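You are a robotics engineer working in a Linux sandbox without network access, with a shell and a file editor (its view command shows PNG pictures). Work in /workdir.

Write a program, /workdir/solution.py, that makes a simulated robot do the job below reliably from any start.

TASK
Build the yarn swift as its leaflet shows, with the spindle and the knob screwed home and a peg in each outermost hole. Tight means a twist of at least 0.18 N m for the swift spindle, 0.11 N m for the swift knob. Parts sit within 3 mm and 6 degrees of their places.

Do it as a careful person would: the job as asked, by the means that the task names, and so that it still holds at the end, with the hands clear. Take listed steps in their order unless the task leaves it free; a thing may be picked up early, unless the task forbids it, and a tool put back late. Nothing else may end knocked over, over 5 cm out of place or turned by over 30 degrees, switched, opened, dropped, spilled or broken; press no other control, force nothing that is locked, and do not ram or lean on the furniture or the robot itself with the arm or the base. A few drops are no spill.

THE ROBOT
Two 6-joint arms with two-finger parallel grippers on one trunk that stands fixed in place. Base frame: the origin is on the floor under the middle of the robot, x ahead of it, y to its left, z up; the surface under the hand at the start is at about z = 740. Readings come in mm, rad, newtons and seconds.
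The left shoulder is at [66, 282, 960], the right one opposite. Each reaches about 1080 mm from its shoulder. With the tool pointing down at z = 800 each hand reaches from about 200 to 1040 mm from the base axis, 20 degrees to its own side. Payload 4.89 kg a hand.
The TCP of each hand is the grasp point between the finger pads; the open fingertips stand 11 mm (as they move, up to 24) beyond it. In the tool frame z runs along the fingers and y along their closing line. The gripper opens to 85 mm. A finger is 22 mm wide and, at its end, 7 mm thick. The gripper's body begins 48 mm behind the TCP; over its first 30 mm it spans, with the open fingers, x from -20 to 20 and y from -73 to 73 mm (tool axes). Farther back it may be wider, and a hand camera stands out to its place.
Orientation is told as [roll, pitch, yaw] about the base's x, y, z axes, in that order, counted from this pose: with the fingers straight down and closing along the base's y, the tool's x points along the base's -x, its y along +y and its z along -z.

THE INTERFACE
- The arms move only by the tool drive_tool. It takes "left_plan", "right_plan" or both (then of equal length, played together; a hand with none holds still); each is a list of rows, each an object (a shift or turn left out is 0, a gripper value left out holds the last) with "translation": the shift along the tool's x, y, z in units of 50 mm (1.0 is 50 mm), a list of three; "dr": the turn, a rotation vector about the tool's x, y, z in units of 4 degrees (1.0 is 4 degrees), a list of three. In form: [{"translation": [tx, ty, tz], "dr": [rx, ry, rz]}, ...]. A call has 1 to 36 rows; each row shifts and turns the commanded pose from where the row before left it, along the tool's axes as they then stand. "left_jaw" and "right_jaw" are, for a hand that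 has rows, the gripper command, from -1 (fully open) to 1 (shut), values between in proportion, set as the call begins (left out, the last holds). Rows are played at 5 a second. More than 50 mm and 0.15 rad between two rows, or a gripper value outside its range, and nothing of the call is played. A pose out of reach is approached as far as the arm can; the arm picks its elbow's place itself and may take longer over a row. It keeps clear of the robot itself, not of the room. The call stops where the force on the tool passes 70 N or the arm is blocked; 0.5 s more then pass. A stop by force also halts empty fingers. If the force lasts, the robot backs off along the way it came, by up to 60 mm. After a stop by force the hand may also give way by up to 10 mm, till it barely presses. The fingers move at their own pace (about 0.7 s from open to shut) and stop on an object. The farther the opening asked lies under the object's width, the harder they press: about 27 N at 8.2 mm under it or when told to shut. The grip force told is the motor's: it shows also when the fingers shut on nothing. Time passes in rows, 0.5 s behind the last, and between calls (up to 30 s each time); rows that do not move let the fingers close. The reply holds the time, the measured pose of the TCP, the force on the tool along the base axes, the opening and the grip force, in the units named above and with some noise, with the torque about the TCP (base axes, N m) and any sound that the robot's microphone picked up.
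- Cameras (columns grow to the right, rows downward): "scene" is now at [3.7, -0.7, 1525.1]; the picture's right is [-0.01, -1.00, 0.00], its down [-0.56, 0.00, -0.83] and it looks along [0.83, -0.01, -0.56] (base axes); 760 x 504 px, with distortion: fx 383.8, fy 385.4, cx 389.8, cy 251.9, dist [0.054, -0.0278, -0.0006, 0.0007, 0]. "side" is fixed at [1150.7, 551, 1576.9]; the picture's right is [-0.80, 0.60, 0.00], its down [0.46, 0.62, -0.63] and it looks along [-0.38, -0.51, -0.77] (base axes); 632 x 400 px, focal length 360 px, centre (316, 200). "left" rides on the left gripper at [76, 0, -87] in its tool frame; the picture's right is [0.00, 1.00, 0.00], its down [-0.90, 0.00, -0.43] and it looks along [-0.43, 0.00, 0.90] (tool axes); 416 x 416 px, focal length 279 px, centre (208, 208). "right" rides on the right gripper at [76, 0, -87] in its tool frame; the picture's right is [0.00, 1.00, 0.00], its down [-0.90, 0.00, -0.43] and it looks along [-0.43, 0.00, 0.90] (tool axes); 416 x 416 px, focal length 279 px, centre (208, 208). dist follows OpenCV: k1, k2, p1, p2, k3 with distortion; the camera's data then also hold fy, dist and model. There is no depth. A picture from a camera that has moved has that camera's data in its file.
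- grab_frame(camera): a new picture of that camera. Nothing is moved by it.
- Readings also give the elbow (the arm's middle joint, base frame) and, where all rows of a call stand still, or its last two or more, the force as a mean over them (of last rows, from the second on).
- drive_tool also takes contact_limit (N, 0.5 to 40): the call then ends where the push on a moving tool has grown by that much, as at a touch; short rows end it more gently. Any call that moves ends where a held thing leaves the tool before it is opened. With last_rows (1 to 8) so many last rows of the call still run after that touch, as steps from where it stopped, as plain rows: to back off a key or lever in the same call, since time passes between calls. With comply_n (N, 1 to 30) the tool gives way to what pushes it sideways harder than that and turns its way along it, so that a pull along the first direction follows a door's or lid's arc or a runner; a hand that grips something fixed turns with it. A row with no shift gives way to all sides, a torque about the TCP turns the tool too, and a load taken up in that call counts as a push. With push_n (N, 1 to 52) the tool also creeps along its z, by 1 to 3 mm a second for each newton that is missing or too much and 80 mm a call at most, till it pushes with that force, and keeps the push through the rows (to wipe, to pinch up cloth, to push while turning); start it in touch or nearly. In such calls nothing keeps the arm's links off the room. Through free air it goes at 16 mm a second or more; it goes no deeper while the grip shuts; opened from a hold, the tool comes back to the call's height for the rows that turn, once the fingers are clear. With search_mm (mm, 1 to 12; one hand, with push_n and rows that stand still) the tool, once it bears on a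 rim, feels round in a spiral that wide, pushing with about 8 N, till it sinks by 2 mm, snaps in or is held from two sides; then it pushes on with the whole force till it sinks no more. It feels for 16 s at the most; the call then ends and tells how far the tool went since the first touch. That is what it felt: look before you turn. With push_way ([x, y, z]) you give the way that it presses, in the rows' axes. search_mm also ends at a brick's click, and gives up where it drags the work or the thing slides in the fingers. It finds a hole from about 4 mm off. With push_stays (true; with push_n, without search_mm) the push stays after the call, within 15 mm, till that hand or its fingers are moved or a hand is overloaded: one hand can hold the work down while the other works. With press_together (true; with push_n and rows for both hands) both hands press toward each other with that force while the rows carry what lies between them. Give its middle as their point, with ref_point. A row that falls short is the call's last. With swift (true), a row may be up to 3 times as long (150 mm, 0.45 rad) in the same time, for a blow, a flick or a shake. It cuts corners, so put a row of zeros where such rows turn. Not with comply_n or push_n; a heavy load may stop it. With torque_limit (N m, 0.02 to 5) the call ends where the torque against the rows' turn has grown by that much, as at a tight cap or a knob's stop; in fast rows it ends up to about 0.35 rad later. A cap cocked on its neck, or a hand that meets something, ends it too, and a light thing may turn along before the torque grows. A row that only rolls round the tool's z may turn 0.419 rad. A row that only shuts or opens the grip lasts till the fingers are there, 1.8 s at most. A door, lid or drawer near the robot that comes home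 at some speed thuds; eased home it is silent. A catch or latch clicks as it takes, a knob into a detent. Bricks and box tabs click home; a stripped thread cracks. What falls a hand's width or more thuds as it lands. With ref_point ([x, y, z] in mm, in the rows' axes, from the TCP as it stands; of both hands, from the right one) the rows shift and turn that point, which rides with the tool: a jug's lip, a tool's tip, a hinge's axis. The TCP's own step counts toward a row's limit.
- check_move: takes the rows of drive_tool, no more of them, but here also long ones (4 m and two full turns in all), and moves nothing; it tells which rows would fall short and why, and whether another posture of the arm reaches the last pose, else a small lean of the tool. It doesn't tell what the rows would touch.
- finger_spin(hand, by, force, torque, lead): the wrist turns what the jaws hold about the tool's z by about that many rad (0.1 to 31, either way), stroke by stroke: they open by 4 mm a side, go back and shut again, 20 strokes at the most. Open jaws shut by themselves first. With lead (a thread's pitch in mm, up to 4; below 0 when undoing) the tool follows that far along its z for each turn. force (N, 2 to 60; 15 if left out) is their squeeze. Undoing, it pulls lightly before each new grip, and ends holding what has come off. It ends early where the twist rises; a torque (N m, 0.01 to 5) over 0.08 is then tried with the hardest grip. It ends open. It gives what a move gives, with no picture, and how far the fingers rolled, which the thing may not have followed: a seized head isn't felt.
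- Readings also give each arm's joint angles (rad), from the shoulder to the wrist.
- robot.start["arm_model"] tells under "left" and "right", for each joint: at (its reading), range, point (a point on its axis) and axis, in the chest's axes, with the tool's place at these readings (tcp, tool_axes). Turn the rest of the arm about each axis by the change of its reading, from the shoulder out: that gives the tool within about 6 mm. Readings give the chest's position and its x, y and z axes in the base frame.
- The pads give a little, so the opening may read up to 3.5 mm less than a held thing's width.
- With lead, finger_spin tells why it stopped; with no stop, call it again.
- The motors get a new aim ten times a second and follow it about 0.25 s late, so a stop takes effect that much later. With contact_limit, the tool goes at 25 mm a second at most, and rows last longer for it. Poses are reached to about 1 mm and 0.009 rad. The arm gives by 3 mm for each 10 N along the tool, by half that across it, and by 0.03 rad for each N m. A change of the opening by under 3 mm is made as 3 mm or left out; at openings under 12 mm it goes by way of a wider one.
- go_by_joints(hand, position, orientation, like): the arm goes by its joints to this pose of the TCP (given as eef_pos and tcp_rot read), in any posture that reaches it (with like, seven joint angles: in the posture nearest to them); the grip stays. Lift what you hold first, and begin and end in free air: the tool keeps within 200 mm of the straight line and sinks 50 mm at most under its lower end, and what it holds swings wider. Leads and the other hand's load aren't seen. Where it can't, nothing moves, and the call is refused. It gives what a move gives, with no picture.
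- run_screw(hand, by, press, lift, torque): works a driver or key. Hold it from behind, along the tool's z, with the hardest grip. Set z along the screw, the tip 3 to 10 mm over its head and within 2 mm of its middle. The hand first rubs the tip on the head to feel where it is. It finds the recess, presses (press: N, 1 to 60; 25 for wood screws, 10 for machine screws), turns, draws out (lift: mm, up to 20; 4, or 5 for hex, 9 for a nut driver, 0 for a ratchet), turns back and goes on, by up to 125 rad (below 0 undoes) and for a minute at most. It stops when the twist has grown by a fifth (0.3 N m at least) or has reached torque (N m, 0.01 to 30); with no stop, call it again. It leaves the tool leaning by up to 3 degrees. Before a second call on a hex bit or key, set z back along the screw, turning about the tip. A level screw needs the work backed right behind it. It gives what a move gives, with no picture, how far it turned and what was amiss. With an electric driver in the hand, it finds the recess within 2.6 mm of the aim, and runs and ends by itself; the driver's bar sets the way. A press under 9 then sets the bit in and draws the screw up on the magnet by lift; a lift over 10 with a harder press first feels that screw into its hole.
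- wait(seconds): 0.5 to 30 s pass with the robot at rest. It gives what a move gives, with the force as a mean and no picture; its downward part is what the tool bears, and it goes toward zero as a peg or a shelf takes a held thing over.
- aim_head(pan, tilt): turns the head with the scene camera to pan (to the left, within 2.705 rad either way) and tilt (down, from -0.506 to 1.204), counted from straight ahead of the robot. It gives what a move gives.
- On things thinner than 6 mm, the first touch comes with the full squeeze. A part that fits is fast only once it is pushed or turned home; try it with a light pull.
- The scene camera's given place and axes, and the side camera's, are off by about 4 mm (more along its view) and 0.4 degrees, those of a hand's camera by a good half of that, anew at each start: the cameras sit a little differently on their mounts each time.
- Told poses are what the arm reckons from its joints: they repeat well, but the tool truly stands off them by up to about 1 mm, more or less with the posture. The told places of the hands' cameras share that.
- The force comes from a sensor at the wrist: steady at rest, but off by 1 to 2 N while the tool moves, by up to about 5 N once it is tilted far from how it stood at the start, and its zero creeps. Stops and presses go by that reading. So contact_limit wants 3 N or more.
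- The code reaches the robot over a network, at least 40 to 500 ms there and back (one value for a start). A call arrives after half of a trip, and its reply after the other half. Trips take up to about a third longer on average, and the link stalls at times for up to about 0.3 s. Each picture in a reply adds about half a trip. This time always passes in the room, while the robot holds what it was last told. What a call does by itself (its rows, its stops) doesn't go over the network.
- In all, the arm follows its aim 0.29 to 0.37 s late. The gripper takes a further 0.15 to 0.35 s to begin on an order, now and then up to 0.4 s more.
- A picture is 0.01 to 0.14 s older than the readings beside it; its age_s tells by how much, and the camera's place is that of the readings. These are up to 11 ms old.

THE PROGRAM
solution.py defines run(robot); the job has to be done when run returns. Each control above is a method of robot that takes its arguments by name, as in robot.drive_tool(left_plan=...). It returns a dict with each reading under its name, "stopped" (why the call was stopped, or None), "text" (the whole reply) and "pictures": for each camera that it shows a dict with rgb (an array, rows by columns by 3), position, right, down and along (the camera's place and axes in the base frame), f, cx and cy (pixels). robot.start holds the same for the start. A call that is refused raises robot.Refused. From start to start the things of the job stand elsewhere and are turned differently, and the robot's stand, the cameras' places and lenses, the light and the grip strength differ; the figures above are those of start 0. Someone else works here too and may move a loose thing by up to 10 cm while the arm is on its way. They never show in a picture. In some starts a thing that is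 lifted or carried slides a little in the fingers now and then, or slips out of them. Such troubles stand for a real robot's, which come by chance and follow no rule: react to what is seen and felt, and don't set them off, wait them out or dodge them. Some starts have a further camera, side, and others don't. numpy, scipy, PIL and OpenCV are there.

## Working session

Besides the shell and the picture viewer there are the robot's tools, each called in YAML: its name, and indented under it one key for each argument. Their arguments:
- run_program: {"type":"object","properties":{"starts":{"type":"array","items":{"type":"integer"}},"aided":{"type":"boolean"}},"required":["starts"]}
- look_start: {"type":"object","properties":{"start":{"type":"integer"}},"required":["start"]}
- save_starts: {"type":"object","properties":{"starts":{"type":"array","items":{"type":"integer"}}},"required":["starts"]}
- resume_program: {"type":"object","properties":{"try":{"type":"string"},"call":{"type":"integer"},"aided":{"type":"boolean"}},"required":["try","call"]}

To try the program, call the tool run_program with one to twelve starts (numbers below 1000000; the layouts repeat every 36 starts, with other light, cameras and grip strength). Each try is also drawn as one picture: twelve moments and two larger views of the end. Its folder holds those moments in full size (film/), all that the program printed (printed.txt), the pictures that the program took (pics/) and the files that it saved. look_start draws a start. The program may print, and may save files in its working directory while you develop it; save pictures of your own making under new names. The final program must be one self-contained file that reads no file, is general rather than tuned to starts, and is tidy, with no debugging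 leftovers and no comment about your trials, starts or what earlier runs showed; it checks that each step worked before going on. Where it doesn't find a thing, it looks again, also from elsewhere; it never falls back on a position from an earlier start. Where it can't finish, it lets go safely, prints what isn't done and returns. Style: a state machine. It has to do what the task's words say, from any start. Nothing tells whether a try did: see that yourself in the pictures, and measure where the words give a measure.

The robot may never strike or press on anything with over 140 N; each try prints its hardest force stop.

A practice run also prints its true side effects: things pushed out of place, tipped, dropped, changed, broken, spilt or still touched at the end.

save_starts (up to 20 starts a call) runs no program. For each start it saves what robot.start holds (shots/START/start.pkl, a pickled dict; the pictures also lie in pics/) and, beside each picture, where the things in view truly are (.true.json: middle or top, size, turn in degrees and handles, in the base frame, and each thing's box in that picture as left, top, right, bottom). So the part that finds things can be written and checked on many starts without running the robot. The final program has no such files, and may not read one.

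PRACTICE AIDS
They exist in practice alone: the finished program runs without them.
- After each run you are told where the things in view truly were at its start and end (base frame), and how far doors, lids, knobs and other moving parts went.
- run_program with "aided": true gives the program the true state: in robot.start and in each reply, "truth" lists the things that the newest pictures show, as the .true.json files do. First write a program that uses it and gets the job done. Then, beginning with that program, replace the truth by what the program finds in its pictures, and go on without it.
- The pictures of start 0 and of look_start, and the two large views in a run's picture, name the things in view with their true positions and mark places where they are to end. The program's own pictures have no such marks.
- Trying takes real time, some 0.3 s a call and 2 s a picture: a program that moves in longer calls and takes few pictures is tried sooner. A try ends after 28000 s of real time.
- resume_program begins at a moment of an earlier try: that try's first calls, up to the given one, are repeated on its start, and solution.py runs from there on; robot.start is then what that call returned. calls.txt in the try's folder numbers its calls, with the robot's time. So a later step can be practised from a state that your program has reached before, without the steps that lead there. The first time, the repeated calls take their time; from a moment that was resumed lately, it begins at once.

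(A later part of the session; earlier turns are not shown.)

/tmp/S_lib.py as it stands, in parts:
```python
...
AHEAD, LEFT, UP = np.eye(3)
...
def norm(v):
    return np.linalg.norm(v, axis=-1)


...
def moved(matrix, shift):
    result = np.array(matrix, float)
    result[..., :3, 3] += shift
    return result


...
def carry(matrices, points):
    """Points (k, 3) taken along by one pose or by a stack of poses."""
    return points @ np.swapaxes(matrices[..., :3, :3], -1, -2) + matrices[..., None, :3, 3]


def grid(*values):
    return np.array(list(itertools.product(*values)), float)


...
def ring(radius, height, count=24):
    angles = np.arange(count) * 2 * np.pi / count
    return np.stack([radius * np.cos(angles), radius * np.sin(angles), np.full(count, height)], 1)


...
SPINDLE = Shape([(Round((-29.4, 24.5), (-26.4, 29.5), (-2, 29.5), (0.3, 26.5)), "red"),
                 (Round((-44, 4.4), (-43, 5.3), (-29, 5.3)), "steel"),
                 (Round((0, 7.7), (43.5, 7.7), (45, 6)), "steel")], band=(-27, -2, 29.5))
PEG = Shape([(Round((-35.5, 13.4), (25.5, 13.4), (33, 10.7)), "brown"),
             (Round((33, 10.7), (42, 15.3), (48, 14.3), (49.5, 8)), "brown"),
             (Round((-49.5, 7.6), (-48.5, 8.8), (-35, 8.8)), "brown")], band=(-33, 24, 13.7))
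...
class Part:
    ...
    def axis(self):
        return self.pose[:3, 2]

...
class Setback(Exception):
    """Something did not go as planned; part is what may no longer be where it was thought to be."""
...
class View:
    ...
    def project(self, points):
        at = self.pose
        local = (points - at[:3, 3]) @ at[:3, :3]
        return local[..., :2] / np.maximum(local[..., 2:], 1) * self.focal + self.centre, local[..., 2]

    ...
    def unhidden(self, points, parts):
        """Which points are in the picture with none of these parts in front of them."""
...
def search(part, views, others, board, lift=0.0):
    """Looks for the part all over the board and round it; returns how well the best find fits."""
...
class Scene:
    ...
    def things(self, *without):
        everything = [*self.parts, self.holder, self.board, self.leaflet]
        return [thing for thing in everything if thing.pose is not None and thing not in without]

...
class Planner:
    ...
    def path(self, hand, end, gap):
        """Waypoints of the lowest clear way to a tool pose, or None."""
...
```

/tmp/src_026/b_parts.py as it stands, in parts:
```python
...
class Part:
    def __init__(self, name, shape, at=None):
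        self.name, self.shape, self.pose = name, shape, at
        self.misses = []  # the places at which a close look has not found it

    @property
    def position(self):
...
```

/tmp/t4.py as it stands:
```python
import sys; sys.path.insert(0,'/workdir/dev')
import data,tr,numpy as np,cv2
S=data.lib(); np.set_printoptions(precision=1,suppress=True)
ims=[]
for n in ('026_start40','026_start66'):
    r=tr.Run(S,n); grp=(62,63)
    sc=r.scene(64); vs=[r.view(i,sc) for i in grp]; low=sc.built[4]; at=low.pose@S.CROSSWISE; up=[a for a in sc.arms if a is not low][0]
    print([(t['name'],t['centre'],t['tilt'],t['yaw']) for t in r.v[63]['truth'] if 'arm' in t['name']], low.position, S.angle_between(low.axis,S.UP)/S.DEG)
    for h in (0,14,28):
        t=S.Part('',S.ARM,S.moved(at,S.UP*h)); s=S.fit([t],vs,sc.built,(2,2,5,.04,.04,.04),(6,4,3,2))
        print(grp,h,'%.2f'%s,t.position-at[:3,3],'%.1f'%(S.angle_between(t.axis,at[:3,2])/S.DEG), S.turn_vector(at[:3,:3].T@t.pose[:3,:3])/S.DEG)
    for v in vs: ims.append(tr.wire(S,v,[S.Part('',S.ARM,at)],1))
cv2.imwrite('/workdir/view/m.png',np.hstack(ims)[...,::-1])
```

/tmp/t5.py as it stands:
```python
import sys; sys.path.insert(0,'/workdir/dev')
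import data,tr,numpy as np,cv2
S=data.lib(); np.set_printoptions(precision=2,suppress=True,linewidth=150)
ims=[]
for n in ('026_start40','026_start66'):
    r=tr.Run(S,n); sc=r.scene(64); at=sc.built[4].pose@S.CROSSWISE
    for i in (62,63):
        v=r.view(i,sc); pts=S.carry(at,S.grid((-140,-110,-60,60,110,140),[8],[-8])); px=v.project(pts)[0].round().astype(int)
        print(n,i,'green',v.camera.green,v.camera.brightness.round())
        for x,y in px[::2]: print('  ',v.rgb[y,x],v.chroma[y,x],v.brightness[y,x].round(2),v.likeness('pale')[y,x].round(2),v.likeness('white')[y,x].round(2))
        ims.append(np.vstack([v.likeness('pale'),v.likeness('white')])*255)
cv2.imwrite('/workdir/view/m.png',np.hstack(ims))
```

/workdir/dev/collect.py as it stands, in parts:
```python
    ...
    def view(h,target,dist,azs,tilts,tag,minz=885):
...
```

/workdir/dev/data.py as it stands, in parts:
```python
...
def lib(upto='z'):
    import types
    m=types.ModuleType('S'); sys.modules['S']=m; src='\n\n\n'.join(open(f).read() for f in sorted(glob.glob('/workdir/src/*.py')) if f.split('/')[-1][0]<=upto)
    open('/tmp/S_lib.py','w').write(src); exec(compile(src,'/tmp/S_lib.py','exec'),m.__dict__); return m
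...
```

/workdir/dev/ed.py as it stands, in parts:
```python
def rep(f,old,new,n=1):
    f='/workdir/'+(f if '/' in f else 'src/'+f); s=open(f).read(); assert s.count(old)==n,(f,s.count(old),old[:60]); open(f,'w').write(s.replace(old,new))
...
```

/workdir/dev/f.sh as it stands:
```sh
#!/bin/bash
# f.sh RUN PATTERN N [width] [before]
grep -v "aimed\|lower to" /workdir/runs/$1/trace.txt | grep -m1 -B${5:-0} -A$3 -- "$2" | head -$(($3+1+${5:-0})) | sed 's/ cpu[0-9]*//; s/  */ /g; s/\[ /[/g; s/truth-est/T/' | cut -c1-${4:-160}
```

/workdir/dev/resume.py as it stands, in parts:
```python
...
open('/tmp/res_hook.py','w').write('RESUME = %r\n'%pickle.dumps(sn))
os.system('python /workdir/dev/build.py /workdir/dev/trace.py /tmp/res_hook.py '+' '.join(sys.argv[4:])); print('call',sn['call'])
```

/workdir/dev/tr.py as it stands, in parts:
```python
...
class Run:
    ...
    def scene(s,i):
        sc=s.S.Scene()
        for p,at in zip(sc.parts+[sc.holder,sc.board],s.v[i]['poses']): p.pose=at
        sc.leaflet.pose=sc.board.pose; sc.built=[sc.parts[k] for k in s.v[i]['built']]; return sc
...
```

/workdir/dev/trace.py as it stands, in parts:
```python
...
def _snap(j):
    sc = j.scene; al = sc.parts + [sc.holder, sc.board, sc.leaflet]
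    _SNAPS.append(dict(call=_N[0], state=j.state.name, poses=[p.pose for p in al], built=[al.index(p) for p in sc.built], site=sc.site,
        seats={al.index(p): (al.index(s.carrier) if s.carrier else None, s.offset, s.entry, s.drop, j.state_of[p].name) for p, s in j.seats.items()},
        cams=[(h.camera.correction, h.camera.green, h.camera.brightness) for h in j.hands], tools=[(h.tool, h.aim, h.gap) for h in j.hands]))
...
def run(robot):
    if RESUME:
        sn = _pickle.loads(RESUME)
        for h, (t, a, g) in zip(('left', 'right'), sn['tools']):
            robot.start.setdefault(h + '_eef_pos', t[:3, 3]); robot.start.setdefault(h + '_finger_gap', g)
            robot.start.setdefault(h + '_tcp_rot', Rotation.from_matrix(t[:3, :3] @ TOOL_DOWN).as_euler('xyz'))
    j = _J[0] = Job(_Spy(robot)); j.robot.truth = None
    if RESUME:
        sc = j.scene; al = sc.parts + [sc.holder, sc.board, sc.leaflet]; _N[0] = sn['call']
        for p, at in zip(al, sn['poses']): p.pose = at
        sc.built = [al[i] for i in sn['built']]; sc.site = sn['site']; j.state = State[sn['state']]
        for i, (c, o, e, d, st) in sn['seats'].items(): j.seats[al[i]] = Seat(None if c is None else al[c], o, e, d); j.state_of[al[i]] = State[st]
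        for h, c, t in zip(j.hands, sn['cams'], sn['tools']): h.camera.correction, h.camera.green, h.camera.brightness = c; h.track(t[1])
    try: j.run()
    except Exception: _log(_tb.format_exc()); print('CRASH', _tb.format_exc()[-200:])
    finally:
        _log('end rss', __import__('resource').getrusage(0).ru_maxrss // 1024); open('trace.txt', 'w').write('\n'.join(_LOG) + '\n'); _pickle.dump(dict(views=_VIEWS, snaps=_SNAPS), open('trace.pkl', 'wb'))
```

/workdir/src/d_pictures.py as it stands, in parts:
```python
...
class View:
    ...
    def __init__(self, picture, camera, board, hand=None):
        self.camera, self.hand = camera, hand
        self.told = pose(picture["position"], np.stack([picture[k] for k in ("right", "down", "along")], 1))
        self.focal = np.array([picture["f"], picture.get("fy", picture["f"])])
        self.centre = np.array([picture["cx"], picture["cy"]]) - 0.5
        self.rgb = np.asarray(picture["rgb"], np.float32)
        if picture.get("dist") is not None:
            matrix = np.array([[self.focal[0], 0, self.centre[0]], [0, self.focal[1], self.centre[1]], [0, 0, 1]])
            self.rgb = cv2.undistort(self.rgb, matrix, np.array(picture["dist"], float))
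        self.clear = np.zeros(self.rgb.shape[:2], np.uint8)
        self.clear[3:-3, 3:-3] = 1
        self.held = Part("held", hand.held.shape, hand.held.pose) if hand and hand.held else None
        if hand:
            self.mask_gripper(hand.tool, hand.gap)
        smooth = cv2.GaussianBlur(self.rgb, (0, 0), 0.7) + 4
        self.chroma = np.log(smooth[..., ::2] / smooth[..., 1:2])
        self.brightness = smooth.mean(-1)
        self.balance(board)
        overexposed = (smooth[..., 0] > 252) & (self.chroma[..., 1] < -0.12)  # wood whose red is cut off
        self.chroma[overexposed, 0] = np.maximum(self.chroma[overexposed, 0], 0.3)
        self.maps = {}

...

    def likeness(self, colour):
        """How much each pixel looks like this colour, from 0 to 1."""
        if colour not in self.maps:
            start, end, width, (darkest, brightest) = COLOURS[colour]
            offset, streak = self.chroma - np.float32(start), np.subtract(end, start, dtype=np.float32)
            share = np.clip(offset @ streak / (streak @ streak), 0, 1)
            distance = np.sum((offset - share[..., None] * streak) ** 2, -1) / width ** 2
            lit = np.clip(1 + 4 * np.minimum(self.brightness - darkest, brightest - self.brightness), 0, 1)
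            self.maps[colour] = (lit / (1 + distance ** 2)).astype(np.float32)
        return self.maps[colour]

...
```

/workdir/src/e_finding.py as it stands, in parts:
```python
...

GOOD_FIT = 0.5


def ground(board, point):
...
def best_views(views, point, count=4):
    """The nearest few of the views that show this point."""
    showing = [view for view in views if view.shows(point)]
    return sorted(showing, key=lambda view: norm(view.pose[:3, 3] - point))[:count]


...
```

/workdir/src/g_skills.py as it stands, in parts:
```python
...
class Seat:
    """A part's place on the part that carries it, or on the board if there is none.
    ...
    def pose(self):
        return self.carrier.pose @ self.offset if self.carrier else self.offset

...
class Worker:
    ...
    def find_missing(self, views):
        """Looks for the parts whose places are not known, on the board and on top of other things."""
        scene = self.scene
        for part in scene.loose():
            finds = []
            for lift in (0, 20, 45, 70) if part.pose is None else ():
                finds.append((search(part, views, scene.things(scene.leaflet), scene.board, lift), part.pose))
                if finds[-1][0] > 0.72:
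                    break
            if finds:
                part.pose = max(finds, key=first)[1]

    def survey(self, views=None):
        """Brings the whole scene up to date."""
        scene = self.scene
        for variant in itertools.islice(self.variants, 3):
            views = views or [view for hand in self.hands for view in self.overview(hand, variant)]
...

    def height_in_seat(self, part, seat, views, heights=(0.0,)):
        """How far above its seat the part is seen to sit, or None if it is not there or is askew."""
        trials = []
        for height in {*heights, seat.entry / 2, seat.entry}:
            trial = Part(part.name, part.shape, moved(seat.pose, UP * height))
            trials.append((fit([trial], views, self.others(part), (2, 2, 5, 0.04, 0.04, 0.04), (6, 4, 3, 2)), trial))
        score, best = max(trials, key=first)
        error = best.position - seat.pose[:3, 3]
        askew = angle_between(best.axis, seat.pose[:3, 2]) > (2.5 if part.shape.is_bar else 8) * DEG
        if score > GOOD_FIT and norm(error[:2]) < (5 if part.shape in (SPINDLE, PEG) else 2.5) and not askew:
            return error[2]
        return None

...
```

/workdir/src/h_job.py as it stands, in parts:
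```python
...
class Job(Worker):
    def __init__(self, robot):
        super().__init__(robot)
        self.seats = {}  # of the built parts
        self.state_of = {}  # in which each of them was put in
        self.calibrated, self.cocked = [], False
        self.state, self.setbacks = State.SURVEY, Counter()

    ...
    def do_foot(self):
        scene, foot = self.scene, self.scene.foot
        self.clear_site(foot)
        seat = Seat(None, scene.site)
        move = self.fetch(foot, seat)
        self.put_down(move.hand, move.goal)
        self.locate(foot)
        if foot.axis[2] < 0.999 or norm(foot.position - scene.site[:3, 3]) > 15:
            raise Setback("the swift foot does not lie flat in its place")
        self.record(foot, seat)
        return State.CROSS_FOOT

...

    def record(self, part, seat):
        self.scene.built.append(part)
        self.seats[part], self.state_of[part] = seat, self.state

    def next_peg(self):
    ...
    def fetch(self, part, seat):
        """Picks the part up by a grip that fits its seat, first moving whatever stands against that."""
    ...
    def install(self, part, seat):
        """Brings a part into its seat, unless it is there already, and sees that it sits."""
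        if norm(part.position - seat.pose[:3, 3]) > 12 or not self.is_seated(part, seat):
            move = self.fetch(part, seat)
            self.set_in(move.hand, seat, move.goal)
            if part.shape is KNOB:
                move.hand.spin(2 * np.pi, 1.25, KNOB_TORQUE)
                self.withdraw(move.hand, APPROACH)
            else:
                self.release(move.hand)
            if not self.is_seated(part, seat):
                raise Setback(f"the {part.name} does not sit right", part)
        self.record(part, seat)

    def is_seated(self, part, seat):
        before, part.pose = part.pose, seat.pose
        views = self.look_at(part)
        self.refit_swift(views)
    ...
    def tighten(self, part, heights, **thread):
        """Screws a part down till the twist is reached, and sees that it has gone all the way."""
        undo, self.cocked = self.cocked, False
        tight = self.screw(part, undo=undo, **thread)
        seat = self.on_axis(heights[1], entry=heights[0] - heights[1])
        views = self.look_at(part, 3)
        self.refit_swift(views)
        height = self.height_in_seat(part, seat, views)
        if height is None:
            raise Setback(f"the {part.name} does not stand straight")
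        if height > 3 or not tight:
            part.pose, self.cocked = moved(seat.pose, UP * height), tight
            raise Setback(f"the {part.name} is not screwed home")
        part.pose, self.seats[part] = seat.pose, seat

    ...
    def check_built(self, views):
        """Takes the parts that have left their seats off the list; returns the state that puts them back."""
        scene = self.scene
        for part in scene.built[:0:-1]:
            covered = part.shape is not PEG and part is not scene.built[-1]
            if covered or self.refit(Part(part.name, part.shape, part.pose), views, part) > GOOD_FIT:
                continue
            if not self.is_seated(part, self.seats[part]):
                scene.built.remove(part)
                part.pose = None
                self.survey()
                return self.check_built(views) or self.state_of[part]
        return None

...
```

```bash
cd /workdir; export OMP_NUM_THREADS=1 OPENBLAS_NUM_THREADS=1; cat dev/ed.py dev/tr.py dev/t_surv.py dev/data.py; python /tmp/t5.py | head -20; python /tmp/t4.py
```

```text
def rep(f,old,new,n=1):
    f='/workdir/'+(f if '/' in f else 'src/'+f); s=open(f).read(); assert s.count(old)==n,(f,s.count(old),old[:60]); open(f,'w').write(s.replace(old,new))
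def between(f,a,b,new):
    f='/workdir/'+(f if '/' in f else 'src/'+f); s=open(f).read(); assert s.count(a)==1,(f,s.count(a),a); i=s.index(a); j=s.index(b,i+1) if b else len(s); open(f,'w').write(s[:i]+new+s[j:])
import pickle,glob,json,sys,numpy as np,cv2
sys.path.insert(0,'/workdir/dev'); import data
class H:
    pass
class Run:
    def __init__(s,S,name):
        s.S=S; s.dir=glob.glob('/workdir/runs/'+name)[0]; d=pickle.load(open(s.dir+'/trace.pkl','rb')); s.v=d['views']; s.snaps=d['snaps']
        s.files=[f for f in sorted(glob.glob(s.dir+'/pics/*.png'),key=lambda f:int(f.split('/')[-1].split('_')[0])) if not f.split('/')[-1].startswith('000') and 'scene' not in f]
        s.files=s.files[len(s.files)-len(s.v):]
        s.cams={c:S.Camera() for c in('left','right')}
    def scene(s,i):
        sc=s.S.Scene()
        for p,at in zip(sc.parts+[sc.holder,sc.board],s.v[i]['poses']): p.pose=at
        sc.leaflet.pose=sc.board.pose; sc.built=[sc.parts[k] for k in s.v[i]['built']]; return sc
    def view(s,i,sc=None):
        v=s.v[i]; sc=sc or s.scene(i); f=s.files[i]; pic=json.load(open(f[:-3]+'json')); pic['rgb']=cv2.imread(f)[...,::-1]
        if 'pic' in v: pic.update({k:x for k,x in v['pic'].items() if k!='rgb'})
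        cam=s.cams[v['cam']]; cam.correction=v['corr']
        if 'green' in v: cam.green,cam.brightness=v['green']
        h=H(); h.tool,h.gap=v['tool'],v['gap']; h.held=sc.parts[v['held']] if v['held'] is not None else None
        return s.S.View(pic,cam,sc.board,h)
def wire(S,view,parts,sc=4,about=None,size=110,color=(0,255,255)):
    im=cv2.resize(view.rgb.clip(0,255).astype(np.uint8),None,fx=sc,fy=sc,interpolation=cv2.INTER_CUBIC)
    for p in parts:
        for e in S.outline(view,p):
            for a in view.project(e.points)[0] if len(e.points) else []:
                cv2.circle(im,tuple(int(round(((c+.5)*sc-.5)*8)) for c in a),8,color,-1,cv2.LINE_AA,3)
    if about is not None:
        c=((view.project(np.array(about,float))[0]+.5)*sc).astype(int); h=size*sc//2
        im=np.pad(im,((h,h),(h,h),(0,0))); c=np.clip(c,0,416*sc); im=im[c[1]:c[1]+2*h,c[0]:c[0]+2*h]
    return im
def worker(S,run,snap):
    """a Job object in the state of a snapshot, without a robot"""
    class R: pass
    r=R(); r.start={}
    for h,(t,a,g) in zip(('left','right'),snap['tools']):
        r.start[h+'_eef_pos']=t[:3,3]; r.start[h+'_finger_gap']=g; r.start[h+'_tcp_rot']=S.Rotation.from_matrix(t[:3,:3]@S.TOOL_DOWN).as_euler('xyz')
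    j=S.Job(r); sc=j.scene; al=sc.parts+[sc.holder,sc.board,sc.leaflet]
    for p,at in zip(al,snap['poses']): p.pose=at
    sc.built=[al[i] for i in snap['built']]; sc.site=snap['site']; j.state=S.State[snap['state']]
    for i,(c,o,e,d,st) in snap['seats'].items(): j.seats[al[i]]=S.Seat(None if c is None else al[c],o,e,d)
    return j
# regression: re-find every loose part in recorded surveys, from scratch
import sys,re,time; from t_plan3 import *
NAME={'swift foot':'foot','cross foot':'foot'}
def surveys(r):
    L=open(r.dir+'/trace.txt').read().split('\n')
    ends=[int(re.search(r' v(\d+)',l)[1]) for l in L if '] survey ' in l]
    out=[]
    for n,e in enumerate(ends):
        idx=list(range(e-8,e))
        if n==0:
            cams=[r.v[i]['cam'] for i in range(e)]; k=cams.index('right'); idx=list(range(4))+list(range(k,k+4))
        out.append((e,idx))
    return out
for name in sys.argv[1:]:
    r=Run(S,name); last=None
    for n,(e,idx) in enumerate(surveys(r)[:3]):
        if e>=len(r.v): continue
        sc=r.scene(e)
        for i in idx: r.v[i]['corr']=[v['corr'] for v in r.v[e:]+r.v[:e][::-1] if v['cam']==r.v[i]['cam']][0]
        views=[r.view(i,sc) for i in idx]
        T={}
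        for i in idx:
            for t in r.v[i]['truth'] or []: T[(t['name'],tuple(np.round(np.array(t['centre'])/4)))]=t
        for p in sc.loose():
            if n==0 or p.shape is not PEG or abs(p.axis[2])<.9: p.pose=None
        if n==0: sc.holder.pose=None
        res=[]; t0=time.time()
        for part in sc.loose():
            if part.pose is not None: continue
            finds=[]
            for lift in (0,20,45,70):
                finds.append((search(part,views,sc.things(sc.leaflet),sc.board,lift),part.pose))
                if finds[-1][0]>0.72: break
            s,part.pose=max(finds,key=first)
            c=[norm(np.array(t['centre'])-part.position) for t in T.values() if t['name'].split()[-1]==part.name.split()[-1]] if part.pose is not None else []
            d=min(c) if c else 999
            res.append(f"{part.name.split()[-1][:2]}{s*100:.0f}"+(f"(!{d:.0f})" if d>4 else ''))
        print(name,n,' '.join(res),'%.0fs'%(time.time()-t0),flush=True)
import pickle,glob,sys,numpy as np
sys.path.insert(0,'/workdir')
def lib(upto='z'):
    import types
    m=types.ModuleType('S'); sys.modules['S']=m; src='\n\n\n'.join(open(f).read() for f in sorted(glob.glob('/workdir/src/*.py')) if f.split('/')[-1][0]<=upto)
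    open('/tmp/S_lib.py','w').write(src); exec(compile(src,'/tmp/S_lib.py','exec'),m.__dict__); return m
RUNS={int(f.split('start')[1].split('/')[0]):f for f in sorted(glob.glob('/workdir/runs/01[78]_*/data.pkl'))}
def load(s): return pickle.load(open(RUNS[s],'rb'))
def true_parts(S,truth):
    out=[]
    sh={'swift foot':S.SWIFT_FOOT,'cross foot':S.CROSS_FOOT,'nylon washer':S.WASHER,'swift arm':S.ARM,'yarn peg':S.PEG,'swift spindle':S.SPINDLE,'swift knob':S.KNOB,'peg holder':S.HOLDER,'yarn swift project board':S.BOARD}
    for t in truth:
        if t['name'] not in sh: continue
        s=sh[t['name']]; yaw=t['yaw']+(90 if s in(S.HOLDER,S.BOARD) and (s is S.BOARD or t['size'][0]<100) else 0)
        p=S.Part(t['name'],s,S.pose(t['centre'],S.turn(S.UP*yaw*S.DEG)@S.turn(S.AHEAD*t['tilt']*S.DEG))); p.tilt=t['tilt']; out.append(p)
    return out
class FH:
    def __init__(s,tool,gap): s.tool,s.gap,s.held=tool,gap,None
def views(S,d,board):
    cams={c:S.Camera() for c in('left','right','scene')}; V=[]
    for v in d['views']:
        w=S.View(v['pic'],cams[v['cam']],board,FH(v['tool'],v['gap']) if v['cam']!='scene' else None); w.tag=v['tag']; w.cam=v['cam']; V.append(w)
    return V,cams
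def draw(S,view,parts,others=(),sc=2,reach=2):
    import cv2
    im=view.rgb.copy(); im[view.clear==0]*=0.6; im[view.clear==0,2]+=40
    im=cv2.resize(im.clip(0,255).astype(np.uint8),None,fx=sc,fy=sc,interpolation=cv2.INTER_CUBIC)
    for p in parts:
        m=S.Match(view,[p],[o for o in list(others)+list(parts) if o is not p and o.pose is not None],reach)
        if not m.size: continue
        px=view.project(m.points)[0]
        for a,pl,e in zip(px,m.plain,m.errors()):
            f=lambda q:tuple(int(round(((c+.5)*sc-.5)*8)) for c in q)
            good=pl>0.3 and abs(e)<1.5
            cv2.circle(im,f(a),8,(0,255,255) if good else (255,0,255),-1,cv2.LINE_AA,3)
    return im
def sheet(ims,cols,out='m'):
    import cv2
    ims=list(ims)
    while len(ims)%cols: ims.append(ims[0]*0)
    cv2.imwrite(f'/workdir/view/{out}.png',np.vstack([np.hstack(ims[i:i+cols]) for i in range(0,len(ims),cols)])[...,::-1])
def setup(S,s):
    d=load(s); P=true_parts(S,d['truth']); board=[p for p in P if p.shape is S.BOARD][0]
    V,cams=views(S,d,board)
    for cam in('left','right'):
        bar=sorted([p for p in P if p.name==('swift arm' if cam=='left' else 'cross foot')],key=lambda p:-p.position[1])[0]
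        S.fit([S.Part('b',bar.shape,bar.pose)],[v for v in V if v.cam==cam and v.tag=='cal'],(),S.RESTING,(8,5,3,2,2),cams[cam])
    return P,board,V
026_start40 62 green [-0.17 -0.08] 171.0
   [255. 255. 196.] [ 0.3  -0.17] 1.4 1.0 0.04
   [255. 254. 200.] [ 0.3  -0.15] 1.4 1.0 0.07
   [255. 255. 222.] [ 0.17 -0.05] 1.45 0.04 0.59
026_start40 63 green [-0.16 -0.08] 183.0
   [255. 255. 220.] [ 0.16 -0.06] 1.35 0.05 0.39
   [254. 254. 215.] [ 0.16 -0.08] 1.35 0.06 0.3
   [255. 255. 225.] [ 0.16 -0.04] 1.36 0.03 0.66
026_start66 62 green [-0.13 -0.1 ] 177.0
   [254. 254. 219.] [ 0.12 -0.05] 1.39 0.02 0.25
   [255. 255. 216.] [ 0.13 -0.06] 1.39 0.02 0.18
   [255. 255. 208.] [ 0.13 -0.1 ] 1.37 0.03 0.07
026_start66 63 green [-0.12 -0.1 ] 182.0
   [254. 255. 234.] [0.12 0.01] 1.38 0.01 0.84
   [255. 255. 228.] [ 0.12 -0.01] 1.37 0.01 0.54
   [255. 255. 223.] [ 0.12 -0.03] 1.36 0.02 0.36
[('swift arm', [767.0, 11.0, 813.0], 0, -74.0), ('swift arm', [767.0, 11.0, 813.0], 180, 16.0)] [765.4  10.4 812.9] 5.399738656763834e-06
(62, 63) 0 0.50 [ 0.3 -0.1 -0.5] 0.2 [-0.2 -0.1  0.2]
(62, 63) 14 0.49 [ 0.3 -0.2 -0.6] 0.3 [ 0.3 -0.1  0.2]
(62, 63) 28 0.20 [ 2.8 -0.8 31.2] 0.5 [-0.2 -0.5 -0. ]
[('swift arm', [728.0, -32.0, 813.0], 0, 46.0), ('swift arm', [728.0, -32.0, 813.0], 180, -44.0)] [727.8 -32.6 813. ] 7.871404088081626e-06
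(62, 63) 0 0.35 [-0.5  0.2 -0.6] 0.3 [-0.3 -0.1  0.4]
(62, 63) 14 0.31 [-0.8  0.6  7.5] 2.9 [-0.5  2.9  0.3]
(62, 63) 28 0.25 [ 0.4  0.3 19.8] 1.9 [-0.7 -1.8 -0. ][ WARN:0@0.356] global loadsave.cpp:1063 imwrite_ Unsupported depth image for selected encoder is fallbacked to CV_8U.
```

```bash
cd /workdir; export OMP_NUM_THREADS=1 OPENBLAS_NUM_THREADS=1; cat > /tmp/t6.py <<'E'
import sys,glob; sys.path.insert(0,'/workdir/dev')
import data,tr,numpy as np,cv2,collections
S=data.lib(); np.set_printoptions(precision=2,suppress=True,linewidth=170)
for d in sorted(glob.glob('/workdir/runs/02[46]_*')):
    r=tr.Run(S,d.split('/')[-1]); R=collections.defaultdict(list); N=collections.Counter()
    for i in range(18,len(r.v),2):
        sc=r.scene(i); v=r.view(i,sc)
        for p in sc.washers+sc.arms:
            if p.pose is None or abs(p.axis[2])<.99: continue
            up=np.sign(p.axis[2])
            pts=S.carry(p.pose,S.ring(12,4*up,12) if p.shape is S.WASHER else S.grid((-140,-110,-60,60,110,140),[8,-8],[8*up]))
            ok=v.unhidden(pts,[q for q in sc.parts if q is not p and q.pose is not None])
            if not ok.any(): continue
            px=v.project(pts[ok])[0].round().astype(int); c=cv2.GaussianBlur(v.rgb,(0,0),.7)[px[:,1],px[:,0]]
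            cl=(c[:,0]>250)&(c[:,1]>250); N[p.name]+=len(c); R[p.name]+=list(c[cl,2])
    print(d[-11:],*[f"{k} {len(R[k])}/{N[k]} {np.percentile(R[k],[5,25,50,75,95]).round() if R[k] else ''}" for k in ('washer','arm')])
E
python /tmp/t6.py
```

```text
/024_start0 washer 25/459 [238. 240. 243. 246. 247.] arm 0/465 
024_start11 washer 9/356 [236. 237. 237. 239. 240.] arm 0/398 
024_start13 washer 53/313 [229. 232. 234. 236. 238.] arm 0/408 
024_start14 washer 44/352 [243. 246. 254. 255. 255.] arm 0/457 
/024_start2 washer 74/388 [235. 237. 240. 242. 251.] arm 0/427 
024_start29 washer 0/145  arm 0/464 
/024_start3 washer 0/290  arm 0/472 
/024_start5 washer 0/159  arm 0/442 
/024_start6 washer 76/577 [245. 248. 253. 255. 255.] arm 0/766 
/024_start7 washer 46/399 [240. 243. 248. 250. 254.] arm 0/505 
/024_start8 washer 0/446  arm 0/569 
/024_start9 washer 79/383 [231. 237. 240. 249. 252.] arm 2/592 [205. 212. 221. 230. 237.]
026_start40 washer 170/230 [245. 254. 254. 255. 255.] arm 134/398 [186. 192. 201. 209. 245.]
026_start54 washer 0/312  arm 0/464 
026_start56 washer 85/303 [253. 254. 255. 255. 255.] arm 6/411 [205. 211. 216. 228. 245.]
026_start58 washer 63/310 [238. 241. 242. 245. 247.] arm 0/388 
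026_start60 washer 0/1044  arm 0/915 
026_start61 washer 0/208  arm 0/512 
026_start62 washer 70/339 [244. 251. 254. 255. 255.] arm 0/443 
026_start64 washer 0/362  arm 0/471 
026_start66 washer 222/263 [249. 254. 255. 255. 255.] arm 145/421 [181. 187. 198. 210. 225.]
026_start67 washer 0/228  arm 0/372 
026_start68 washer 0/288  arm 0/469 
026_start69 washer 0/247  arm 0/386 
```

```bash
cd /workdir/dev; export OMP_NUM_THREADS=1 OPENBLAS_NUM_THREADS=1; cat > /tmp/e1.py <<'E'
import sys; sys.path.insert(0,'/workdir/dev')
from ed import *
rep('d_pictures.py','''        overexposed = (smooth[..., 0] > 252) & (self.chroma[..., 1] < -0.12)  # wood whose red is cut off
        self.chroma[overexposed, 0] = np.maximum(self.chroma[overexposed, 0], 0.3)
''','''        self.mend_overexposure(smooth)
''')
rep('d_pictures.py','''    def likeness(self, colour):''','''    def mend_overexposure(self, smooth):
        """Gives wood its colour back where its red, or its red and green, are cut off. White has more blue."""
        red, green, blue = np.moveaxis(smooth, -1, 0)
        bleached = (green > 250) & (blue < min(1.4 * self.camera.brightness, 248))
        wood = (red > 252) & (bleached | (self.chroma[..., 1] < -0.12))
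        self.chroma[wood] = np.clip(self.chroma[wood], (0.3, -np.inf), (np.inf, -0.16))

    def likeness(self, colour):''')
rep('g_skills.py','''        if score > GOOD_FIT and norm(error[:2])''','''        if score > FAINT_FIT and norm(error[:2])''')
rep('e_finding.py','''GOOD_FIT = 0.5
''','''GOOD_FIT = 0.5
FAINT_FIT = 0.33  # enough where a part's place is known, as against a ground of its own colour
''')
# the seat is remembered by the part
rep('b_parts.py','''        self.misses = []  # the places at which a close look has not found it
''','''        self.misses = []  # the places at which a close look has not found it
        self.seat = None  # the seat to which it was last brought
''')
rep('g_skills.py','''        """Looks for the parts whose places are not known, on the board and on top of other things."""''','''        """Looks for the parts whose places are not known: on the board, on other things, and in their seats."""''')
rep('g_skills.py','''                part.pose = max(finds, key=first)[1]

    def survey''','''                part.pose = max(finds, key=first)[1]
            if part.pose is None and part.seat and part.seat.carrier in scene.built:
                height = self.height_in_seat(part, part.seat, best_views(views, part.seat.pose[:3, 3]))
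                part.pose = None if height is None else moved(part.seat.pose, UP * height)

    def survey''')
rep('g_skills.py','''    def height_in_seat(self, part, seat, views, heights=(0.0,)):''','''    def height_in_seat(self, part, seat, views):''')
rep('g_skills.py','''{*heights, seat.entry / 2, seat.entry}''','''(0, seat.entry / 2, seat.entry)''')
rep('h_job.py','''        self.seats = {}  # of the built parts
        self.state_of = {}  # in which each of them was put in
''','''        self.state_of = {}  # in which each built part was put in
''')
rep('h_job.py','''        seat = Seat(None, scene.site)
        move = self.fetch(foot, seat)
''','''        move = self.fetch(foot, Seat(None, scene.site))
''')
rep('h_job.py','''        self.record(foot, seat)''','''        self.record(foot)''')
rep('h_job.py','''    def record(self, part, seat):
        self.scene.built.append(part)
        self.seats[part], self.state_of[part] = seat, self.state
''','''    def record(self, part):
        self.scene.built.append(part)
        self.state_of[part] = self.state
''')
rep('h_job.py','''        if norm(part.position - seat.pose[:3, 3]) > 12 or not self.is_seated(part, seat):
''','''        part.seat = seat
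        if norm(part.position - seat.pose[:3, 3]) > 12 or not self.is_seated(part):
''')
rep('h_job.py','''            if not self.is_seated(part, seat):
                raise Setback(f"the {part.name} does not sit right", part)
        self.record(part, seat)

    def is_seated(self, part, seat):
        before, part.pose = part.pose, seat.pose
''','''            if not self.is_seated(part):
                raise Setback(f"the {part.name} does not sit right", part)
        self.record(part)

    def is_seated(self, part):
        seat = part.seat
        before, part.pose = part.pose, seat.pose
''')
rep('h_job.py','''        part.pose, self.seats[part] = seat.pose, seat''','''        part.pose, part.seat = seat.pose, seat''')
rep('h_job.py','''self.is_seated(part, self.seats[part])''','''self.is_seated(part)''')
rep('dev/trace.py','''for p, s in j.seats.items()}''','''for p in sc.built[1:] for s in [p.seat]}''')
rep('dev/trace.py','''j.seats[al[i]] = Seat''','''al[i].seat = Seat''')
rep('dev/tr.py','''j.seats[al[i]]=''','''al[i].seat=''')
E
python /tmp/e1.py; cd ..; grep -n "seats" src/*.py dev/cover.py; python /tmp/t4.py; python dev/t_seat.py
```

```text
src/g_skills.py:134:        """Looks for the parts whose places are not known: on the board, on other things, and in their seats."""
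src/h_job.py:348:        """Takes the parts that have left their seats off the list; returns the state that puts them back."""
[('swift arm', [767.0, 11.0, 813.0], 0, -74.0), ('swift arm', [767.0, 11.0, 813.0], 180, 16.0)] [765.4  10.4 812.9] 5.399738656763834e-06
(62, 63) 0 0.85 [ 0.3 -0.2 -0.5] 0.1 [ 0.1 -0.1  0.2]
(62, 63) 14 0.44 [ 1.9 -0.6 11.3] 0.4 [ 0.4 -0.1  0.2]
(62, 63) 28 0.33 [-0.4 -1.5 23.8] 4.1 [-0.4 -4.1  0.3]
[('swift arm', [728.0, -32.0, 813.0], 0, 46.0), ('swift arm', [728.0, -32.0, 813.0], 180, -44.0)] [727.8 -32.6 813. ] 7.871404088081626e-06
(62, 63) 0 0.84 [-0.8  0.5  0.8] 0.6 [ 0.6 -0.1  0.4]
(62, 63) 14 0.67 [ 2.5 -1.7  9.1] 2.3 [-2.2 -0.6  0.1]
(62, 63) 28 0.64 [ 1.   0.4 13.3] 2.7 [-2.7 -0.6 -0.1]
CROSS_FOOT+ 35 [0.82 0.84 0.88 0.88 0.9 ] 0.94 [0.96 0.96 0.97 0.97]
after CROSS_FOOT- 35 [0.06 0.07 0.08 0.08 0.08] 0.13 [0.16 0.16 0.17 0.18]
SPINDLE+ 35 [0.53 0.54 0.55 0.56 0.56] 0.62 [0.67 0.68 0.69 0.69]
TIGHTEN_SPINDLE+ 37 [0.48 0.49 0.53 0.56 0.56] 0.62 [0.66 0.68 0.69 0.7 ]
after TIGHTEN_SPINDLE- 38 [0. 0. 0. 0. 0.] 0.01 [0.02 0.02 0.02 0.04]
LOWER_WASHER+ 34 [0.88 0.88 0.88 0.88 0.88] 0.92 [0.93 0.94 0.94 0.94]
after LOWER_WASHER- 35 [0. 0. 0. 0. 0.] 0.01 [0.04 0.04 0.04 0.05]
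LOWER_ARM+ 34 [0.82 0.82 0.84 0.84 0.85] 0.9 [0.96 0.96 0.97 0.97]
after LOWER_ARM- 34 [0.02 0.02 0.03 0.03 0.03] 0.05 [0.08 0.09 0.09 0.09]
UPPER_ARM+ 34 [0.82 0.84 0.86 0.86 0.87] 0.9 [0.94 0.94 0.96 0.96]
after UPPER_ARM- 34 [0. 0. 0. 0. 0.] 0.01 [0.02 0.03 0.03 0.03]
UPPER_WASHER+ 33 [0.77 0.82 0.82 0.85 0.85] 0.88 [0.91 0.91 0.91 0.92]
after UPPER_WASHER- 33 [0. 0. 0. 0. 0.] 0.0 [0. 0. 0. 0.]
KNOB+ 33 [0.86 0.88 0.88 0.88 0.89] 0.93 [0.95 0.95 0.95 0.96]
TIGHTEN_KNOB+ 33 [0.85 0.89 0.91 0.91 0.92] 0.94 [0.95 0.96 0.96 0.96]
PEGS+ 132 [0.88 0.88 0.88 0.89 0.9 ] 0.94 [0.96 0.96 0.96 0.96]
```

```bash
cd /workdir; export OMP_NUM_THREADS=1 OPENBLAS_NUM_THREADS=1; python - <<'E'
import glob,re
for d in sorted(glob.glob('runs/02[456]_*')):
    st=None; out=[]
    for l in open(d+'/trace.txt'):
        m=re.search(r'== (\w+)',l)
        if m: st=m[1]
        m=re.search(r'came down (\w+) ([-\d.]+)',l)
        if m and st=='CROSS_FOOT': out.append(m[1][0]+m[2])
    print(d[5:],*out,end=' | ')
E
echo; dev/f.sh 026_start67 "== CROSS_FOOT" 48 150 | cut -c1-150
```

```text
024_start0 T1.9 | 024_start11 T1.8 | 024_start13 T2.1 | 024_start14 T7.2 | 024_start2 T2.2 | 024_start29 T1.6 | 024_start3 T1.7 | 024_start5 T7.5 | 024_start6 T8.5 | 024_start7 T1.6 | 024_start8 T7.1 | 024_start9 T8.6 T8.2 T2.8 | 025_start9 | 026_start40 T1.3 | 026_start54 T2.2 | 026_start56 T2.5 | 026_start58 T1.6 | 026_start60 T0.4 | 026_start61 T2.0 | 026_start62 T0.0 | 026_start64 T1.1 | 026_start66 T2.2 | 026_start67 F6.2 F6.7 F9.1 F8.6 T3.2 | 026_start68 T0.9 | 026_start69 T2.4 | 
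[c82 v29 t154] == CROSS_FOOT
[c87 v31 t171] located cross foot [799.7 -84. 758. ] tilt180.0 yaw0.7 | T [-0.7 -1. 0. ] tilt180 yaw1.0
[c87 v31 t171] pick cross foot right lean0 cost1.8 open56 grip [-35. 0. 18.5] goal [757.5 108.3 761. ] tilt180.0 yaw30.9
[c93 v32 t183] picked gap 40.0
[c97 v34 t187] grip change [0. -0.3 -0. ] [0. -0. -0.3] score 0.96 | T [-0.9 0.2 0.3] tilt180 yaw31.0
[c97 v34 t187] swift 0.96 [758.1 109.9 758. ] tilt0.0 yaw120.7 | T [-0.1 -0.9 -0. ] tilt0 yaw-59.0
[c100 v34 t195] came down False 6.2
[c105 v36 t200] grip change [0.1 0.2 -0.1] [0. -0.1 0.1] score 0.96 | T [-0.9 0.2 -0.1] tilt180 yaw31.0
[c105 v36 t200] swift 0.97 [758.6 110.3 758.1] tilt0.0 yaw120.7 | T [-0.6 -0.3 -0.1] tilt0 yaw-59.0
[c108 v36 t208] came down False 6.7
[c113 v38 t213] grip change [-0.1 -0.1 -0. ] [0. 0. 0.] score 0.96 | T [-0.2 -0.3 0.4] tilt180 yaw31.0
[c113 v38 t213] swift 0.95 [758.9 111. 758.1] tilt0.0 yaw120.9 | T [-0.9 0. -0.1] tilt0 yaw-59.0
[c117 v38 t221] came down False 9.1
[c122 v40 t226] grip change [-0.1 -0. 0.1] [-0. -0.1 0. ] score 0.96 | T [-0.8 -0.6 -0.3] tilt180 yaw31.0
[c122 v40 t226] swift 0.96 [758.9 111.4 757.9] tilt0.0 yaw120.7 | T [-0.9 -0.4 0.1] tilt0 yaw-59.0
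[c125 v40 t234] came down False 8.6
[c130 v42 t239] grip change [-0.3 -0. 0.2] [-0. -0. 0.] score 0.96 | T [-0.5 0.1 -0. ] tilt180 yaw31.0
[c130 v42 t239] swift 0.97 [757.9 111.6 758.2] tilt0.0 yaw120.6 | T [0.1 -0.6 -0.2] tilt0 yaw-59.0
[c136 v42 t251] came down True 3.2
[c142 v44 t263] swift 0.95 [757. 113.1 757.9] tilt0.0 yaw120.5 | T [-1. -1.1 0.1] tilt0 yaw-59.0
[c142 v44 t263] height_in_seat cross foot 0.1 | T [-1.9 0.4 -0.2] tilt0 yaw-59.0
[c142 v44 t263] == SPINDLE
[c148 v47 t274] located spindle [607. -8.2 754.8] tilt90.0 yaw-139.6 | T [0. -0.8 0.2] tilt90 yaw-49.0
[c148 v47 t274] pick spindle right lean-45 cost3.5 open46 grip [-15.3 0. 8. ] goal [757. 113.1 802.4] tilt0.0 yaw-14.5
[c154 v48 t290] picked gap 30.0
[c158 v50 t296] grip change [-0.1 -0.3 -0.2] [-0.3 -0.1 0.3] score 0.85 | T [0.5 -0.4 0.1] tilt1 yaw166.0
[c158 v50 t296] swift 0.87 [756.7 112.7 758.1] tilt0.0 yaw120.4 | T [-0.7 -0.7 -0.1] tilt0 yaw-59.0
[c161 v50 t303] came down True -0.4
[c167 v52 t313] swift 0.87 [756.9 112.5 758. ] tilt0.0 yaw120.5 | T [0.1 -0.5 0. ] tilt0 yaw-59.0
[c167 v52 t313] height_in_seat spindle -1.3 | T [0.3 -0.7 -0.6] tilt0 yaw166.0
[c167 v52 t313] == TIGHTEN_SPINDLE
[c172 v52 t328] pressing right [660. 55.4 791.2] tilt134.1 yaw-149.3 off [0.1 0.1 -1. ]
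[c174 v53 t331] swift 0.81 [756.3 110.7 757.9] tilt0.0 yaw120.6 | T [-0.3 1.3 0.1] tilt180 yaw31.0
[c177 v53 t404] spin {'hand': 'left', 'by': 28, 'lead': 1.0, 'torque': 0.27} -> None 18.326 z 800.1
[c178 v53 t467] spin {'hand': 'left', 'by': 20, 'lead': 1.0, 'torque': 0.27} -> None 15.708 z 801.1
[c179 v53 t491] spin {'hand': 'left', 'by': 14, 'lead': 1.0, 'torque': 0.27} -> the twist at the wrist rose to the torque asked for 0.681 z 801.9
[c189 v56 t512] swift 0.72 [756.2 111.7 758. ] tilt0.0 yaw120.0 | T [-0.2 1.3 -0. ] tilt0 yaw-60.0
[c189 v56 t512] height_in_seat spindle -0.3 | T [-0.2 1.3 -5.2] tilt0 yaw-26.0
[c189 v56 t512] == LOWER_WASHER
[c193 v58 t520] located washer [957.2 256.2 753. ] tilt0.0 yaw157.3 | T [0.8 1.8 0. ] tilt0 yaw132.0
[c193 v58 t520] pick washer left lean-8 cost2.0 open52 grip [0. 0. 22.5] goal [756.2 111.7 801. ] tilt0.0 yaw150.0
[c199 v59 t534] picked gap 36.0
[c203 v61 t540] grip change [-0. -1.3 0.1] [0. 0. -0.] score 0.72 | T [0.8 1.2 0.5] tilt0 yaw124.0
[c203 v61 t540] swift 0.76 [756.4 111.4 757.9] tilt0.0 yaw120.7 | T [-0.4 1.6 0.1] tilt0 yaw-60.0
[c206 v61 t550] came down True 0.0
[c212 v63 t559] swift 0.84 [756.3 111.6 758. ] tilt0.0 yaw120.5 | T [-0.3 1.4 0. ] tilt0 yaw-60.0
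[c212 v63 t559] height_in_seat washer -0.4 | T [0.6 1.6 0.1] tilt0 yaw124.0
[c212 v63 t559] == LOWER_ARM
[c216 v65 t567] located arm [792.4 424.3 757. ] tilt0.0 yaw0.8 | T [-0.4 0.7 -0. ] tilt0 yaw1.0
```

```bash
cd /workdir/dev; export OMP_NUM_THREADS=1 OPENBLAS_NUM_THREADS=1; cat > /tmp/e1.py <<'E'
import sys; sys.path.insert(0,'/workdir/dev')
from ed import *
rep('e_finding.py','''FAINT_FIT = 0.33  # enough where a part's place is known, as against a ground of its own colour
''','''FAINT_FIT = 0.33  # enough for the red spindle on the red feet
''')
rep('g_skills.py','''        if score > FAINT_FIT and norm(error[:2]) < (5 if part.shape in (SPINDLE, PEG) else 2.5) and not askew:
            return error[2]
        return None
''','''        centred = norm(error[:2]) < (5 if part.shape in (SPINDLE, PEG) else 2.5)
        seen = score > (FAINT_FIT if part.shape is SPINDLE else GOOD_FIT)
        return error[2] if seen and centred and not askew else None
''')
E
python /tmp/e1.py; cd ..; python dev/t_surv.py 026_start40 026_start66 024_start6 024_start9 2>&1 | tail -12; python dev/build.py dev/trace.py; cp -r src /tmp/src_027
```

```text
026_start40 0 fo98 fo78 ar99 ar98 pe83 pe85 pe89 pe85 sp91 wa84 wa79 kn85 13s
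026_start40 1 ar77 wa92 kn88(!5) 5s
026_start66 0 fo99 fo89 ar91 ar94 pe87 pe90 pe87 pe88 sp84 wa89 wa84 kn89 13s
026_start66 1 ar73(!4) wa89 kn89 10s
024_start6 0 fo98 fo85 ar97 ar99 pe84 pe79 pe83 pe85 sp75(!5) wa96 wa86 kn82(!5) 13s
024_start6 1 ar85 ar96 wa94 kn86(!6) 5s
024_start9 0 fo97 fo89 ar99 ar96 pe84 pe88 pe86 pe90 sp82 wa91 wa91 kn89 11s
024_start9 1 fo88 ar100 ar96 sp78 wa90 wa90 kn87 7s
024_start9 2 fo87 ar94 ar91 sp87 wa91 wa91 kn89 7s
```

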